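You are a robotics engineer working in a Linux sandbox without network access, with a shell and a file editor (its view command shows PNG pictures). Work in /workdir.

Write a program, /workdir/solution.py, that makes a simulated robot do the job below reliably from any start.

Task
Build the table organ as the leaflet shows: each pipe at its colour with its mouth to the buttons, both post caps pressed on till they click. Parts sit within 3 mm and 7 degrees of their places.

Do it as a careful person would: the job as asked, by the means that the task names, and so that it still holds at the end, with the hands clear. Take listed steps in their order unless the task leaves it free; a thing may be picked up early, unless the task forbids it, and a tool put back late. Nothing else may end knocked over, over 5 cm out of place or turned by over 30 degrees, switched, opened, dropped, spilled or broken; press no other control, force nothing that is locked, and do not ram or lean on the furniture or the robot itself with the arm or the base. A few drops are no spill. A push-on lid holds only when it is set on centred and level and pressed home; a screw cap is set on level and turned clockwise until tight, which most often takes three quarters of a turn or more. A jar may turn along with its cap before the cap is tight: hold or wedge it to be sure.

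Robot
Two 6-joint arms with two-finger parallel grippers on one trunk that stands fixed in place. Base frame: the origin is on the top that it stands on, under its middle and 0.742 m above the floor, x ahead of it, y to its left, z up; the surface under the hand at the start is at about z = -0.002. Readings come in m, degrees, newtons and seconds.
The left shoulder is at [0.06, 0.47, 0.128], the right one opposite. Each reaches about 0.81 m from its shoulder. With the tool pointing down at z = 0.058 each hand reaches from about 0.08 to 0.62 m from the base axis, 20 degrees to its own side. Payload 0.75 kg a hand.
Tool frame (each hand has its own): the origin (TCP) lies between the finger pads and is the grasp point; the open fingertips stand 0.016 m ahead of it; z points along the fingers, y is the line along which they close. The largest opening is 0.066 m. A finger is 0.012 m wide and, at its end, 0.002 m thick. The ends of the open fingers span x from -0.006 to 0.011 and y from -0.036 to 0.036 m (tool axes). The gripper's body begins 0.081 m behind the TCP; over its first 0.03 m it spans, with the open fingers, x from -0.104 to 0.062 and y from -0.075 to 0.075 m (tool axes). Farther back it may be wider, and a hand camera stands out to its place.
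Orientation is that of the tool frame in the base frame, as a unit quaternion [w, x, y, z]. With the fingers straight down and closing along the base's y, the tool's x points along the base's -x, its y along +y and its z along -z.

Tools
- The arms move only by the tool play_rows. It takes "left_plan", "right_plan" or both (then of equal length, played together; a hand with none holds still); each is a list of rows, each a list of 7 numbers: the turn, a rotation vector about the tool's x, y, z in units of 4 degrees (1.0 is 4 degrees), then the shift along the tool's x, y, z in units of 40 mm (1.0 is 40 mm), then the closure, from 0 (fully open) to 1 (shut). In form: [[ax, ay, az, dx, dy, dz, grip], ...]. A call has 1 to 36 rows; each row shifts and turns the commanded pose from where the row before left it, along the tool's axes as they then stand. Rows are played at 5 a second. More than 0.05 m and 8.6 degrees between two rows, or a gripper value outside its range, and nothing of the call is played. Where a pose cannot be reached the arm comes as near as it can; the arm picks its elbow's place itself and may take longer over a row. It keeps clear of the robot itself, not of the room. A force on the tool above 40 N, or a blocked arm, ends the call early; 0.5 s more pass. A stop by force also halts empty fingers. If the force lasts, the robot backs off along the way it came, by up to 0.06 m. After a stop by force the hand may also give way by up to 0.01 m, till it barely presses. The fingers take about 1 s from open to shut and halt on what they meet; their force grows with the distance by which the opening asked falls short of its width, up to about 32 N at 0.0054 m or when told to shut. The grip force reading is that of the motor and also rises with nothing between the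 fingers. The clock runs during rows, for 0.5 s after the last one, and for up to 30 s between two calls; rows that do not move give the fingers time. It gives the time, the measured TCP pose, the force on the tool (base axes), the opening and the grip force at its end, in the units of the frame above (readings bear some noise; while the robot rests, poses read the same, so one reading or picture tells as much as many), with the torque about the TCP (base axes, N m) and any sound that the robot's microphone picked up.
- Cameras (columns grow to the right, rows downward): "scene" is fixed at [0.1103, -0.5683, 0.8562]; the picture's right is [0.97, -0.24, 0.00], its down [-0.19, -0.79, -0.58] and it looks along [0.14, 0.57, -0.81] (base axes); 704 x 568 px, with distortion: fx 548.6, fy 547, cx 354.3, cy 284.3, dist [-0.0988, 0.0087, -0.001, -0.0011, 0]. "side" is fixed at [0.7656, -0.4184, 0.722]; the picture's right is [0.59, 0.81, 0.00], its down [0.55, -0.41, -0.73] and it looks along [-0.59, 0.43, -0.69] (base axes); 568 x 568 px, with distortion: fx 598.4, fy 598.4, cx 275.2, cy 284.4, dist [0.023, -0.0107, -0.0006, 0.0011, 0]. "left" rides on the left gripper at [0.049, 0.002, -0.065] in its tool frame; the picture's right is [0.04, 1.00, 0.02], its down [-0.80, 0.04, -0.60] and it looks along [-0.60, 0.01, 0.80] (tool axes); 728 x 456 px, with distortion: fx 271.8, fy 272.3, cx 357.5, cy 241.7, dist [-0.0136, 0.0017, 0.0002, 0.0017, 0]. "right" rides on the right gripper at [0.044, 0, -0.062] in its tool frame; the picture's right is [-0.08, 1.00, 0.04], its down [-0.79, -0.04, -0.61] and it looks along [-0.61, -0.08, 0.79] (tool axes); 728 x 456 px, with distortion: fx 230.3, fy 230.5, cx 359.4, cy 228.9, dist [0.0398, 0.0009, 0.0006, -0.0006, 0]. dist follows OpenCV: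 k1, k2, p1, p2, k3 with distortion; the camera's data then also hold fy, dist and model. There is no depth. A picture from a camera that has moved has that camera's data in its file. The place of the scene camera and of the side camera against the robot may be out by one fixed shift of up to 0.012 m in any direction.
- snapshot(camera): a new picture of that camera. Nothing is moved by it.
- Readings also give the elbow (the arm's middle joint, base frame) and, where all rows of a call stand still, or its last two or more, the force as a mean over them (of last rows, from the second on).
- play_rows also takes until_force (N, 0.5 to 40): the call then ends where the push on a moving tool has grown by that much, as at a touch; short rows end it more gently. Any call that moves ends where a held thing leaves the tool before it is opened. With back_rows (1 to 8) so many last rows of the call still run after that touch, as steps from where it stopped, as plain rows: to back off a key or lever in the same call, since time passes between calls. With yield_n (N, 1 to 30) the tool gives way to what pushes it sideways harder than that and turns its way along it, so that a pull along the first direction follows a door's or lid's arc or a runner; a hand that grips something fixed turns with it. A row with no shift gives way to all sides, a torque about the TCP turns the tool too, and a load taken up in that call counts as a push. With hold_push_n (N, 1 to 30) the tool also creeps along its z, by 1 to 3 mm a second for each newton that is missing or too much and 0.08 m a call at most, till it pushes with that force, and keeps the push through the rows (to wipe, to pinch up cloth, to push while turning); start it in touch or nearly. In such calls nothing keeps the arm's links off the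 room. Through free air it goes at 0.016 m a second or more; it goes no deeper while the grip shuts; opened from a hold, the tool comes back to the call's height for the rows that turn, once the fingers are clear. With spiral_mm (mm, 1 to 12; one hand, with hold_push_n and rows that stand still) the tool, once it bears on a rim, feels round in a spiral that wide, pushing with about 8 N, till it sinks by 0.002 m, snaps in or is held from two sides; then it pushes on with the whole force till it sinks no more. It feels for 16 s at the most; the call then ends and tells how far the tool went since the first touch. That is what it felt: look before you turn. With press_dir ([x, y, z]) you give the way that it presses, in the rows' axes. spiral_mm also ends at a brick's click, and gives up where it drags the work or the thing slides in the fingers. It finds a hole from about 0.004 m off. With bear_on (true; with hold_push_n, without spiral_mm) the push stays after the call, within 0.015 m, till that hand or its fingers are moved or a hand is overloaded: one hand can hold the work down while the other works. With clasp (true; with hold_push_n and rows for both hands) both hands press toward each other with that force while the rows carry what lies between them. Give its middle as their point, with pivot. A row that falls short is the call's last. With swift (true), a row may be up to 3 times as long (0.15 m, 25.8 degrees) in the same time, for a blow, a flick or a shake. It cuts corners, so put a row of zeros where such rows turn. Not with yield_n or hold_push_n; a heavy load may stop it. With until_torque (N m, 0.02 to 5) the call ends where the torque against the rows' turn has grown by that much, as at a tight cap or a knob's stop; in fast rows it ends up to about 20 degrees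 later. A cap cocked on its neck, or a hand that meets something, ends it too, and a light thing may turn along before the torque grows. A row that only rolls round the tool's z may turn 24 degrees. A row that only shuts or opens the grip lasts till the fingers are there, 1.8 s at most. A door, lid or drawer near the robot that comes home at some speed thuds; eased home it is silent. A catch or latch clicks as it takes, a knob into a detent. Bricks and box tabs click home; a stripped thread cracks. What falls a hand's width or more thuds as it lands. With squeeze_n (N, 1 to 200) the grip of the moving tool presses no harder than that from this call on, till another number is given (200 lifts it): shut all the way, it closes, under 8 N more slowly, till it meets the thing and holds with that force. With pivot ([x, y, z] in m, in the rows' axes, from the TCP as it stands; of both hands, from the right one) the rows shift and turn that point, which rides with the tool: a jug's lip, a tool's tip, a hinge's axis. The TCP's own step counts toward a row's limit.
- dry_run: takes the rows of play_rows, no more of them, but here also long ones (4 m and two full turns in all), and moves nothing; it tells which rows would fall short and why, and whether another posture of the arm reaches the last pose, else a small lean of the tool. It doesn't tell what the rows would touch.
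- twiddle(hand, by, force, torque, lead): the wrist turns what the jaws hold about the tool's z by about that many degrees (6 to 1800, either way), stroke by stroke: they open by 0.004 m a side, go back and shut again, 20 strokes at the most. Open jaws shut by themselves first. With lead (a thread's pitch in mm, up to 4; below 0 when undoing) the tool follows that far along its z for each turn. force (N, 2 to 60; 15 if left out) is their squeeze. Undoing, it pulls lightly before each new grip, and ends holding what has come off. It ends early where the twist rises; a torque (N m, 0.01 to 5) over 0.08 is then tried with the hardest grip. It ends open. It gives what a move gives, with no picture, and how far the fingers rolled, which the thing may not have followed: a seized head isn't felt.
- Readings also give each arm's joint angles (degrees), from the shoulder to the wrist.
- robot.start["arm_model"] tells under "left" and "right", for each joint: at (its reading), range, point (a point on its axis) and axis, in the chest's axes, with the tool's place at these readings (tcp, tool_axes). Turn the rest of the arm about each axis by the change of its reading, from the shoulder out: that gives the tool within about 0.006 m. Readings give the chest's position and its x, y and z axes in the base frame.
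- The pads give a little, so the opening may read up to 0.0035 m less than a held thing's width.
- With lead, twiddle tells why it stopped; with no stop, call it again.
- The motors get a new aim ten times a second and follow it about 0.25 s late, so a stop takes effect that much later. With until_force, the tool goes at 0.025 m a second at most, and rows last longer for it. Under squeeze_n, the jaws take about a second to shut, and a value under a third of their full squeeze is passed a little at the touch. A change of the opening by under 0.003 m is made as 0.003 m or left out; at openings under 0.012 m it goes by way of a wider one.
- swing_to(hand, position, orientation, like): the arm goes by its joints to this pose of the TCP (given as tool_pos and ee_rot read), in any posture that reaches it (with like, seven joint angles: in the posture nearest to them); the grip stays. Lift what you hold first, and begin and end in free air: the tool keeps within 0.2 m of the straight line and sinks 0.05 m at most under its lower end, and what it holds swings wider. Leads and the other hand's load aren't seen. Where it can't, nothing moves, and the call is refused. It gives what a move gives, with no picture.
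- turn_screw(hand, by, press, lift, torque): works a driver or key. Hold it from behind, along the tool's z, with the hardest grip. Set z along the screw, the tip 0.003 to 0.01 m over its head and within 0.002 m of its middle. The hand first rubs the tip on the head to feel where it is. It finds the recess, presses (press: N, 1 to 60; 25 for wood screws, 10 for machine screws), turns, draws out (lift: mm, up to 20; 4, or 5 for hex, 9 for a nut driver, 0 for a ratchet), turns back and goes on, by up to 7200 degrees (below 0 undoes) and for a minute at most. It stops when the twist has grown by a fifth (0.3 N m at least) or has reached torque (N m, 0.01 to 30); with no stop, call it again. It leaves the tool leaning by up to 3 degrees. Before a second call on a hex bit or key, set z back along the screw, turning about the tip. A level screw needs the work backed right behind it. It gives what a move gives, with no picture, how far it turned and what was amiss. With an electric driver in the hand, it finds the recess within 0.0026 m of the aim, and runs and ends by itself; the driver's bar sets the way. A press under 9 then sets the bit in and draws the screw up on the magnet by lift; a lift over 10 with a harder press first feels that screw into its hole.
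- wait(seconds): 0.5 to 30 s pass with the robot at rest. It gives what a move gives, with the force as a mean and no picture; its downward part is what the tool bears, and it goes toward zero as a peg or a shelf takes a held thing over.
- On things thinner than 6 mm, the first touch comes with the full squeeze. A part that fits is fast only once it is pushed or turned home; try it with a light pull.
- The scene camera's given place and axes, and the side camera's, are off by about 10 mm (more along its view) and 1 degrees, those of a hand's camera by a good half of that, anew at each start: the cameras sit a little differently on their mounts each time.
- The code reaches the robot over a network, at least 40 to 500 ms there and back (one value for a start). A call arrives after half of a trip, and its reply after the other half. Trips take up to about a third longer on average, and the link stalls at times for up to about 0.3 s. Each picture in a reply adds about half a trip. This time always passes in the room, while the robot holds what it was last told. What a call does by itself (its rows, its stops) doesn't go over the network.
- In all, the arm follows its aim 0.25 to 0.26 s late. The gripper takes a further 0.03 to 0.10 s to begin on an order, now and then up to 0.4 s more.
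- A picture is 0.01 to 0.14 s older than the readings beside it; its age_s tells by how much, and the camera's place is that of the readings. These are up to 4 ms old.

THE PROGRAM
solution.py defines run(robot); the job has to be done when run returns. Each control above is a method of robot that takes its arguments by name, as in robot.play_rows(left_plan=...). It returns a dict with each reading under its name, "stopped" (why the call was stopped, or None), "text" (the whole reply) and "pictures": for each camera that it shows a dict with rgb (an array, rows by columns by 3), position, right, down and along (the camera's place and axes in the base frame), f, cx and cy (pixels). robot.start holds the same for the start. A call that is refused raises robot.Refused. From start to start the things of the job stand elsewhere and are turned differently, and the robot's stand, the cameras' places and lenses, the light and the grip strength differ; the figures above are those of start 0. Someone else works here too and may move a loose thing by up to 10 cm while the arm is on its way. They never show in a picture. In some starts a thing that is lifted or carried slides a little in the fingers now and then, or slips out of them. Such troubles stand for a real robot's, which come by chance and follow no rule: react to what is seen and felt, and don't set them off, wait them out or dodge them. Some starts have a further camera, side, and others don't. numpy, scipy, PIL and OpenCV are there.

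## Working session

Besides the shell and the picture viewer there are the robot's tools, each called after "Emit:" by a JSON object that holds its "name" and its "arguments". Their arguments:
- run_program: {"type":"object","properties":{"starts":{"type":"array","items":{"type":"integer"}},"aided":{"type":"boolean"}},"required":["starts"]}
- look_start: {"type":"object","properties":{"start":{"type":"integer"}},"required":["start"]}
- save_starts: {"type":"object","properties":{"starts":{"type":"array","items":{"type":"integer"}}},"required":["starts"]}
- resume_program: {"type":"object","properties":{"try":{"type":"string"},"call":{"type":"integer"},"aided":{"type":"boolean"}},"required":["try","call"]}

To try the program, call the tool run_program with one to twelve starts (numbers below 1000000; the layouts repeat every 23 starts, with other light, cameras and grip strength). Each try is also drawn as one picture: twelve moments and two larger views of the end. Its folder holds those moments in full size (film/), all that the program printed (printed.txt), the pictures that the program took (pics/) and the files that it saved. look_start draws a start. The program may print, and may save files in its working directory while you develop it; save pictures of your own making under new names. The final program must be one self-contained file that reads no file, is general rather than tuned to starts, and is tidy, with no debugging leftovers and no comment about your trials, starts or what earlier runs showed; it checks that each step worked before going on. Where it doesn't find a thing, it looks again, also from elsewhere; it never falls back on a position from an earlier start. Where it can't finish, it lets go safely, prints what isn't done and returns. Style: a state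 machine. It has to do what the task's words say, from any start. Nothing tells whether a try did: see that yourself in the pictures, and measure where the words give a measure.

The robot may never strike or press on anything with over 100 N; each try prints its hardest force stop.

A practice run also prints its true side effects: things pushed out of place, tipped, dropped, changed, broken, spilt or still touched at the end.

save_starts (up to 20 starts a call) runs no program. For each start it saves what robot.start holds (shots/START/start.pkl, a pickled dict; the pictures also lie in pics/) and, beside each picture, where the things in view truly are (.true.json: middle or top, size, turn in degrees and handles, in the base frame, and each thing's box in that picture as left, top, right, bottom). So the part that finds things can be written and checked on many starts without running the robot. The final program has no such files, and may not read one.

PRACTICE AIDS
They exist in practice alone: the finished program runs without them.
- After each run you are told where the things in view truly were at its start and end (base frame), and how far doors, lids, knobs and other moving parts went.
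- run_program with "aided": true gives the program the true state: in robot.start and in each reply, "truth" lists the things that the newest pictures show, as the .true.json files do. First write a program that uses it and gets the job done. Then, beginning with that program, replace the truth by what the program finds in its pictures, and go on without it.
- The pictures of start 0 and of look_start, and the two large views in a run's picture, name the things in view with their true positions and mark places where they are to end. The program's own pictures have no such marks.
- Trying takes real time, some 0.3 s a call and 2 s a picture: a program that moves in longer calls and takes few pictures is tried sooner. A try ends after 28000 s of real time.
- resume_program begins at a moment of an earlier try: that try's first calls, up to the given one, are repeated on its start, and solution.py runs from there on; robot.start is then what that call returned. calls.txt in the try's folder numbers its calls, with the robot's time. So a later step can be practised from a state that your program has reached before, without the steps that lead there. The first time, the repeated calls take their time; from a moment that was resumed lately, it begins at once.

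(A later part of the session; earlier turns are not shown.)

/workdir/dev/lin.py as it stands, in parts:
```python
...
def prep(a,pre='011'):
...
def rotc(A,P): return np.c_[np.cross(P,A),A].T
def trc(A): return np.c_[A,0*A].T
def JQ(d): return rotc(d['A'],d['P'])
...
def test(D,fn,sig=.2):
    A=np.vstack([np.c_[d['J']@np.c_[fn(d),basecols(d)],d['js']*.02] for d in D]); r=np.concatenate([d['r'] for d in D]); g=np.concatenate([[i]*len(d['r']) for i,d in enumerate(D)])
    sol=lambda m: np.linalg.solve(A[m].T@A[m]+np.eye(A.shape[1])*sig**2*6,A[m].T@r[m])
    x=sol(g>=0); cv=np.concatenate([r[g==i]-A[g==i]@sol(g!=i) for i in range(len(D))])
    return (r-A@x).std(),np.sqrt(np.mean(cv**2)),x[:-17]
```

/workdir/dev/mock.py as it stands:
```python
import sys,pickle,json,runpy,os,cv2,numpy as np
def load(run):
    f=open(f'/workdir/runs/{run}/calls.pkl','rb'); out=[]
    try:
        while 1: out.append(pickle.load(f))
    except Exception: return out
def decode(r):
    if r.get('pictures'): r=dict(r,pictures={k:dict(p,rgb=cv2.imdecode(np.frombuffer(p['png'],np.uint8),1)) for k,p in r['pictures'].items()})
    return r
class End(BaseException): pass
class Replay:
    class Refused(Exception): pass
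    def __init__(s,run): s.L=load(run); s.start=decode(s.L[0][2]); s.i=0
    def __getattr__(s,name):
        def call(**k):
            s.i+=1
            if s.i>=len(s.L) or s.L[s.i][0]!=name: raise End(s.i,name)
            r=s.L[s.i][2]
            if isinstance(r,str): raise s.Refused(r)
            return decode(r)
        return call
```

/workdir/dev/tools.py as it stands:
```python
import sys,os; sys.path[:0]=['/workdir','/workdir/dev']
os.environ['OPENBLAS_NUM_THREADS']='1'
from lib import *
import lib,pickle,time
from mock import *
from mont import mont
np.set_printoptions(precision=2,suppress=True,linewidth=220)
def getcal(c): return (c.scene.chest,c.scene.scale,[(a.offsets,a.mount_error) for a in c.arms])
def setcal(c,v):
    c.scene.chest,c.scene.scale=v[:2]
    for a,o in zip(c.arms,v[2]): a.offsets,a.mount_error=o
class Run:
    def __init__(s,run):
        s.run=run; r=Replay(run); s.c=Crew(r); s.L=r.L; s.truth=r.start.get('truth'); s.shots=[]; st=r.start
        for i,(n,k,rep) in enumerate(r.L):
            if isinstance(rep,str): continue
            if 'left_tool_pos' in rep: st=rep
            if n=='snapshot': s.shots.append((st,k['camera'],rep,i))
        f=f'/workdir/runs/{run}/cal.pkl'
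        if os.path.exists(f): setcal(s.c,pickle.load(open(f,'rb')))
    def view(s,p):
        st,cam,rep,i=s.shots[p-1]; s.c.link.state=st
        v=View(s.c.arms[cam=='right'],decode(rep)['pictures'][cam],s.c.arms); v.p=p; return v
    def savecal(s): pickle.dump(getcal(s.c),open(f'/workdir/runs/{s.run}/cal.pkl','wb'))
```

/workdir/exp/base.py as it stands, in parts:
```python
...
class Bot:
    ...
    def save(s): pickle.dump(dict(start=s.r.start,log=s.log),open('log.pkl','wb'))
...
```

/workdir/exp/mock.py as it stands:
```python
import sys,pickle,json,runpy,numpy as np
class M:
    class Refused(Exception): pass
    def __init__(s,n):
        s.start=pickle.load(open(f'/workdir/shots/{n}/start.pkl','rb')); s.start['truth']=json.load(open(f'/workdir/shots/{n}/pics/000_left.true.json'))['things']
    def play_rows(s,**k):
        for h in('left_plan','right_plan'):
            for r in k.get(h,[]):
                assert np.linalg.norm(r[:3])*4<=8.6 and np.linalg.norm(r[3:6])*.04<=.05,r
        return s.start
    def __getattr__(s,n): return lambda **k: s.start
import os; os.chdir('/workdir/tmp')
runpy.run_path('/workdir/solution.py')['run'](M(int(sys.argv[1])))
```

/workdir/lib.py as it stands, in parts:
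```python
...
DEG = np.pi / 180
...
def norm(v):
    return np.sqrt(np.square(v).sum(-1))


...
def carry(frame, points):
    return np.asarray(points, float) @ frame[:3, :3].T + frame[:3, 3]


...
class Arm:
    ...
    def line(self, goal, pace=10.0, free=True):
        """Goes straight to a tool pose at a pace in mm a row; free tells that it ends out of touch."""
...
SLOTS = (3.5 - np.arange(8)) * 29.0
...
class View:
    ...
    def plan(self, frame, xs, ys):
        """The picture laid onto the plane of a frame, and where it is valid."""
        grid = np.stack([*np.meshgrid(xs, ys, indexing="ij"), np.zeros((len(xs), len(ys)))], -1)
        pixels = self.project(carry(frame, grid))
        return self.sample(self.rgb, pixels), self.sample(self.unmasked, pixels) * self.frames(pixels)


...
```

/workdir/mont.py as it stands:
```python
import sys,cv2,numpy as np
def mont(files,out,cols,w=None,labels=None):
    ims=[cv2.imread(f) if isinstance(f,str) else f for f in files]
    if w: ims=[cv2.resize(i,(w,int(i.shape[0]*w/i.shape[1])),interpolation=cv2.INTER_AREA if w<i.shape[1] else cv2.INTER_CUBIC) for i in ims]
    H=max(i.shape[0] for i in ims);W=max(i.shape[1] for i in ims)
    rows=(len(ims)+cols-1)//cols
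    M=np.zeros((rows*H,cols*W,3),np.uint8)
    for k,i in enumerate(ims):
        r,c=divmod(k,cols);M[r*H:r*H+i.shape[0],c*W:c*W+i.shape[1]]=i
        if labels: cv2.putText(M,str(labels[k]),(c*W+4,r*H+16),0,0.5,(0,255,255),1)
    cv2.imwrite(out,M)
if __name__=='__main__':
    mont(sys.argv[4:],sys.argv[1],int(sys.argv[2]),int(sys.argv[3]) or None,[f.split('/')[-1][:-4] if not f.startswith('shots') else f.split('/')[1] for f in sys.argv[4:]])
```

```bash
cd /workdir; cat > tmp/t5.py <<'E'
from lin import *
for nm,D in (('9l',prep('9l')+prep('9l','012')[::6]),('2r',prep('2r')),('3r',prep('3r')),('19r',prep('19r')),('8r',prep('8r'))):
    for i,d in enumerate(D): d['i']=i
    def mk(g):
        def fn(d):
            c=g(d); k=c.shape[1]; o=np.zeros((6,len(D)*k)); o[:,d['i']*k:d['i']*k+k]=c; return o
        return fn
    res={str(ks):test(D,mk(lambda d:JQ(d)[:,list(ks)]*.01))[0] for n in (2,3) for ks in itertools.combinations(range(6),n)}
    res['T']=test(D,mk(lambda d:trc(np.eye(3))*3))[0]
    for z in (0,-65,-130,-200): res['R%d'%z]=test(D,mk(lambda d:rotc(np.eye(3),carry(d['t'],(0,0,z)))*.01))[0]
    print(nm,' '.join('%s:%.2f'%(k.replace(', ',''),v) for k,v in sorted(res.items(),key=lambda e:e[1]) if v<min(res.values())*1.6 or k[0] in 'TR'))
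    if nm in('9l','2r'):
        x=test(D,mk(lambda d:JQ(d)*.01))[2].reshape(-1,6)*.01/DEG
        for d,xx in zip(D,x): print('  ',d['p'],(d['q']/DEG).round(),d['G'][1:5],xx)
E
./py tmp/t5.py
```

```text
9l (024):0.09 (012):0.09 (025):0.10 (023):0.10 (014):0.11 (02):0.12 (234):0.12 T:0.12 R-200:0.12 R-65:0.12 R-130:0.12 (345):0.13 (123):0.13 (235):0.13 R0:0.14
   3 [-59.  13.  68.  -1.  86. -63.] [ 8.57  5.11 -0.07  0.25] [ 0.12  0.02 -0.02 -0.03 -0.04 -0.05]
   4 [-80.  -0. 107.  44.  60.  -4.] [ 6.66  5.09 -0.54  0.17] [ 0.03 -0.03 -0.08  0.01 -0.06 -0.01]
   5 [-83.  -8. 144. 111.  40.  46.] [ 4.52  4.06 -0.39 -0.61] [-0.19 -0.2  -0.09  0.03 -0.06  0.  ]
   6 [-51. -10. 116. -15.  32. 164.] [5.52 5.27 0.18 0.54] [-0.19  0.02  0.02 -0.07 -0.11  0.14]
   7 [ -41.   -8.  119.  -44.   35. -137.] [5.59 5.09 0.35 0.29] [-0.11  0.04  0.05 -0.02  0.    0.12]
   8 [-67.  38.  34.  16. 101. 146.] [11.    4.69 -0.2   0.04] [ 0.15 -0.1  -0.02  0.02  0.05 -0.13]
   9 [-78.  45.  49.  41.  97.  37.] [11.65  4.79 -0.6  -0.11] [ 0.02 -0.07 -0.21  0.    0.13 -0.06]
   10 [-51.  50.  27. -16.  97.   6.] [12.25  4.97  0.27  0.2 ] [ 0.04 -0.01  0.15  0.01  0.19  0.03]
   11 [ -59.   48.   29.   -4.   96. -152.] [11.91  4.81  0.02  0.04] [ 0.1   0.01  0.    0.03  0.01 -0.03]
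   12 [-58.  25.  79.   2.  60.  57.] [10.    5.07  0.05  0.32] [-0.08  0.01  0.05 -0.04  0.04  0.04]
   13 [-78.  25.  86.  45.  53. 141.] [ 9.73  4.88 -0.51  0.06] [ 0.01 -0.11 -0.11  0.06 -0.    0.02]
   14 [ -75.    9.  108.   47.   45. -160.] [ 7.6   4.67 -0.51  0.03] [-0.01 -0.02 -0.15  0.03 -0.07  0.04]
   15 [ -46.    1.  133. -120.   23.  -94.] [ 5.99  4.21  0.27 -0.59] [-0.3   0.08  0.23  0.14  0.09 -0.03]
   36 [ -55.    3.  102.  -30.   57. -102.] [7.12 5.03 0.32 0.21] [-0.11 -0.   -0.02  0.   -0.02 -0.02]
   37 [-44.  -5. 102.   2.  98.  16.] [ 5.57  4.7  -0.   -0.17] [ 0.01  0.06  0.12 -0.01  0.05 -0.  ]
   3 [-54.  15.  74.  -7.  72. -58.] [9.   5.27 0.03 0.36] [ 0.07  0.02  0.02 -0.03 -0.01  0.02]
   9 [-54.  15.  74.  -7.  72.  32.] [8.98 5.31 0.16 0.4 ] [ 0.04  0.01  0.06 -0.04  0.01  0.01]
   15 [-54.  15.  74.  -7.  72.  32.] [9.   5.31 0.15 0.4 ] [-0.01  0.02  0.04  0.    0.03 -0.03]
   22 [-50.  16.  73.  -7.  72. -58.] [9.01 5.27 0.02 0.36] [ 0.05  0.07 -0.   -0.02 -0.03 -0.02]
   28 [-54.  12.  74.  -7.  72. -58.] [8.62 5.31 0.02 0.41] [ 0.08  0.07 -0.05  0.   -0.05 -0.03]
   34 [-54.  19.  74.  -7.  72. -58.] [9.4  5.2  0.02 0.3 ] [ 0.02  0.04  0.03 -0.07 -0.07  0.02]
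   40 [-54.  15.  66.  -7.  72. -58.] [9.04 5.34 0.02 0.48] [ 0.07  0.03 -0.03  0.02 -0.02 -0.02]
   46 [-54.  15.  74.  11.  72. -58.] [ 8.97  5.27 -0.26  0.36] [ 0.05  0.01 -0.01  0.05 -0.02  0.01]
   52 [-54.  15.  74. -24.  72. -58.] [8.96 5.27 0.3  0.34] [ 0.05 -0.01 -0.01 -0.02  0.01 -0.02]
   58 [-54.  15.  74.  -7.  90. -58.] [8.66 4.98 0.03 0.07] [ 0.03  0.    0.07  0.01 -0.02 -0.08]
   64 [-54.  15.  74.  -7.  65. -58.] [9.06 5.37 0.02 0.47] [ 0.05  0.06 -0.03 -0.08 -0.04  0.05]
2r R-200:0.13 (345):0.13 (012):0.14 R-130:0.14 (045):0.15 R-65:0.16 (014):0.17 T:0.19 (024):0.19 (234):0.20 R0:0.22
   16 [62. 16. 67. -7. 87. 63.] [8.82 5.08 0.2  0.22] [ 0.12 -0.03 -0.04  0.08 -0.03  0.01]
   17 [ 18.  12. 107.  61.  78.  16.] [ 7.58  4.34 -0.71 -0.32] [ 0.07  0.02 -0.27 -0.17 -0.31  0.04]
   18 [  50.   -7.  122.   39.   19. -154.] [ 5.75  5.12 -0.26  0.46] [-0.02  0.    0.02 -0.08 -0.02 -0.1 ]
   19 [  75.   -8.  138. -125.   22.  -69.] [ 5.01  4.57  0.25 -0.62] [-0.13 -0.06  0.22  0.02 -0.   -0.02]
   20 [ 59. -16. 125.  -2.  24. 162.] [4.6  5.29 0.04 0.65] [ 0.16 -0.01  0.07  0.08  0.01 -0.02]
   21 [  72.   40.   30.  -17.   97. -159.] [11.19  4.73  0.24  0.15] [ 0.04 -0.06 -0.05  0.06  0.04  0.02]
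   22 [ 46.  47.  33.  14. 109. -58.] [11.76  4.71 -0.3  -0.09] [-0.02 -0.19  0.03 -0.05  0.14  0.28]
   23 [ 55.  50.  25.  17. 101. 134.] [12.02  4.73 -0.2  -0.  ] [-0.1  -0.28  0.12  0.06  0.15  0.46]
   24 [ 80.  19.  94. -44.  50. 158.] [8.99 4.8  0.55 0.05] [-0.02  0.17 -0.15  0.24  0.03 -0.17]
   25 [ 82.  21.  93. -53.  68. -76.] [ 9.02  4.59  0.61 -0.16] [-0.01  0.15 -0.02  0.07  0.15 -0.04]
   26 [  57.   18.   81.   -4.   66. -135.] [ 9.1   5.05 -0.01  0.2 ] [-0.02  0.12 -0.2  -0.07  0.09 -0.04]
   27 [ 49.  -2. 122.  36.  25.  28.] [ 6.24  4.86 -0.14  0.47] [ 0.06 -0.01  0.04  0.08 -0.09 -0.08]
   28 [ 53.   7. 125. 120.  18.  97.] [ 6.98  4.4  -0.24 -0.56] [-0.2   0.14  0.12 -0.12 -0.07 -0.16]
   30 [  33.  -33.  126.   -2.   67. -159.] [ 2.09  5.14 -0.    0.25] [ 0.06  0.08 -0.   -0.1  -0.03 -0.04]
   31 [  45.  -28.  126.  -21.   55. -140.] [2.82 5.25 0.25 0.35] [-0.03 -0.06  0.13 -0.05  0.02 -0.1 ]
   33 [  35.   -2.   86.   -3.   77. -156.] [6.45 5.12 0.01 0.24] [ 0.03  0.03 -0.05 -0.07 -0.07 -0.04]
3r (023):0.11 R0:0.12 (025):0.12 T:0.13 R-65:0.13 (014):0.13 (024):0.14 (012):0.14 (045):0.15 R-130:0.16 (235):0.16 (034):0.17 (02):0.17 (013):0.17 R-200:0.18 (345):0.18 (015):0.18
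19r (134):0.09 T:0.10 (012):0.10 (014):0.10 R-65:0.10 (034):0.10 (024):0.10 R-130:0.11 (234):0.11 (045):0.11 R0:0.11 R-200:0.11 (245):0.11 (345):0.11 (123):0.11 (124):0.12 (145):0.12 (04):0.13 (34):0.13 (013):0.13 (24):0.13 (14):0.14 (015):0.14 (023):0.14 (025):0.15 (035):0.15 (235):0.15
8r (025):0.12 (023):0.13 (235):0.13 (123):0.13 (134):0.13 R-65:0.13 (234):0.13 (012):0.13 R0:0.13 (024):0.13 T:0.13 (014):0.13 R-130:0.13 (034):0.13 (135):0.13 (125):0.13 (015):0.13 (013):0.13 (124):0.13 (145):0.14 (035):0.14 (02):0.14 R-200:0.14 (345):0.14 (045):0.14 (245):0.14 (23):0.14 (01):0.14 (12):0.14 (14):0.14 (24):0.14 (04):0.14 (13):0.14 (34):0.15 (25):0.15 (35):0.16 (03):0.16 (15):0.16 (45):0.18 (05):0.19
```

```bash
cd /workdir; cat > tmp/t6.py <<'E'
from tools import *
r=Run('011_start'+sys.argv[1]); ps=[int(a) for a in sys.argv[2:]]
mont([r.view(p).rgb[...,::-1] for p in ps],'tmp/m.png',2,None,ps)
E
./py tmp/t6.py 9 29 30 31 32 33 35
```

```text
(no output)
```

View /workdir/tmp/m.png

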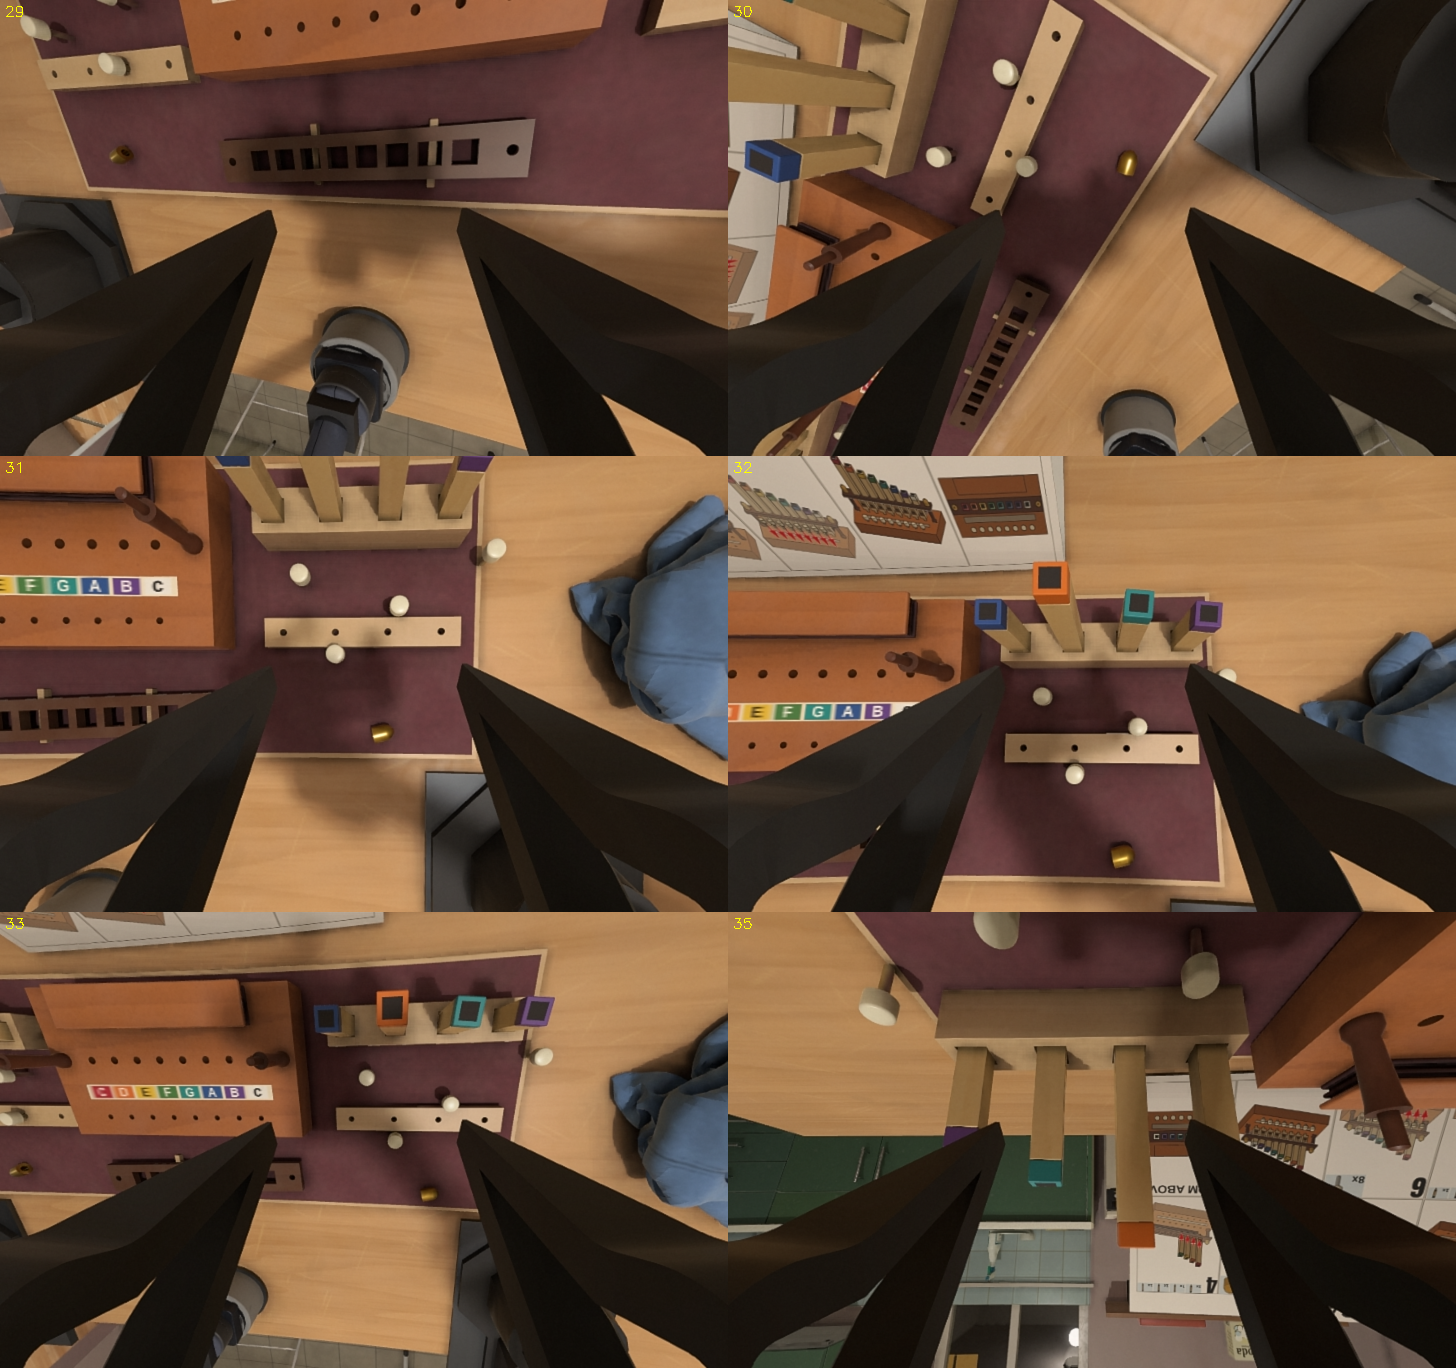

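```bash
cd /workdir; cat > tmp/t7.py <<'E'
from tools import *
r=Run('011_start15'); sc=r.c.scene
xs,ys=np.arange(-110,100,.25),np.arange(-170,170,.25)
P=[]
for p in range(3,29):
    c,v=r.view(p).plan(sc.chest,sc.scale*xs,sc.scale*ys); c[v<.9]=np.nan; P.append(c.astype(np.float16))
M=np.nanmedian(np.array(P[::2]).astype(np.float32),0); M=np.nan_to_num(M); np.save('tmp/chest.npy',M)
I=np.ascontiguousarray(M[...,::-1].astype(np.uint8))
for x in range(-100,100,20): cv2.putText(I,str(x),(0,int((x+110)*4)+4),0,.4,(255,255,0)); cv2.line(I,(35,(x+110)*4),(50,(x+110)*4),(255,255,0))
for y in range(-160,170,20): cv2.putText(I,str(y),(int((y+170)*4)-12,10),0,.4,(255,255,0)); cv2.line(I,((y+170)*4,12),((y+170)*4,24),(255,255,0))
cv2.imwrite('tmp/m.png',I)
from scipy.signal import find_peaks
def pk(prof,ax):
    g=norm(np.gradient(prof,axis=0)); i=find_peaks(g,height=2.5,prominence=2)[0]; return np.array([(ax[j-4:j+5]*g[j-4:j+5]).sum()/g[j-4:j+5].sum() for j in i if j>4])
print('along y',pk(M[(xs>-45)&(xs<-43.5)].mean(0),ys))
print('along y edge',pk(M[(xs>-85)&(xs<-80)].mean(0),ys))
print('holes',pk(M[(xs>-.6)&(xs<.6)].mean(0),ys))
print('holes',pk(M[(xs>-70.6)&(xs<-69.4)].mean(0),ys))
for y in SLOTS[[0,3,5,6]]: print('along x',pk(M[:,np.abs(np.abs(ys-y)-8)<1.5].mean(1),xs))
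E
./py tmp/t7.py 2>&1 | grep -v -i warn
```

```text
along y [-152.19 -151.51 -146.53 -139.6  -129.01 -121.47 -120.1  -117.01 -112.48 -104.05  -98.88  -85.52  -59.78  -56.59  -47.4   -31.02  -27.66   -1.75    1.52   27.57   29.23   31.16   38.74   39.64   56.39   59.96   63.61
   73.16   76.25   84.76   89.04   89.37  103.23  114.02  119.99  152.13  152.67  152.99  156.02  166.67]
along y edge [-165.56 -162.54 -159.61 -152.57 -151.73 -136.79 -123.06   88.18  152.51  152.79  155.66  167.48]
holes [-152.91 -151.05 -149.51 -144.66 -129.11 -127.9  -126.36 -106.11  -97.02  -95.51  -90.93  -77.55  -76.76  -75.04  -71.33  -68.46  -66.93  -48.3   -47.74  -44.05  -42.49  -39.88  -37.95  -19.65  -19.09  -12.31  -10.61
   -8.96    9.71   12.86   18.78   19.73   22.51   38.98   47.79   68.1    76.86   77.43   97.24   99.1   105.78  128.25  151.99  153.79  156.39]
holes [-165.15 -152.95 -152.21 -137.7  -125.   -122.95 -105.79 -104.67  -99.2   -98.52  -97.56  -76.13  -75.66  -69.46  -68.78  -64.02  -46.77  -40.39  -39.79  -18.45  -18.06  -11.28  -10.83   10.69   11.35   15.67   17.72
   18.03   40.37   44.04   44.93   46.67   69.37   72.48   75.9    93.81   98.17   98.42  104.84  123.43  152.15  155.68  167.51]
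along x [-104.76  -94.58  -93.86  -86.38  -47.23  -45.75  -45.05  -44.51  -30.45  -29.57  -28.31   -1.8    11.08   38.84   41.6    56.18   61.35   78.64   97.57]
along x [-93.94 -86.44 -46.78 -46.04 -45.25 -30.1  -29.4  -28.77  17.27  30.52  35.77  39.69  40.12  45.94  48.7   55.42  63.09  72.49  87.38  90.  ]
along x [-93.88 -73.57 -46.77 -46.07 -30.33 -28.55  36.31  39.85  42.75  48.31  55.74  59.8   64.84  67.85  68.69  72.58  98.74]
along x [-103.    -99.74  -93.77  -46.84  -46.11  -30.34  -29.36  -28.57   36.62   39.55   42.82   48.86   53.03   55.16   58.99   65.16   72.59   75.22   75.73   84.17]
```

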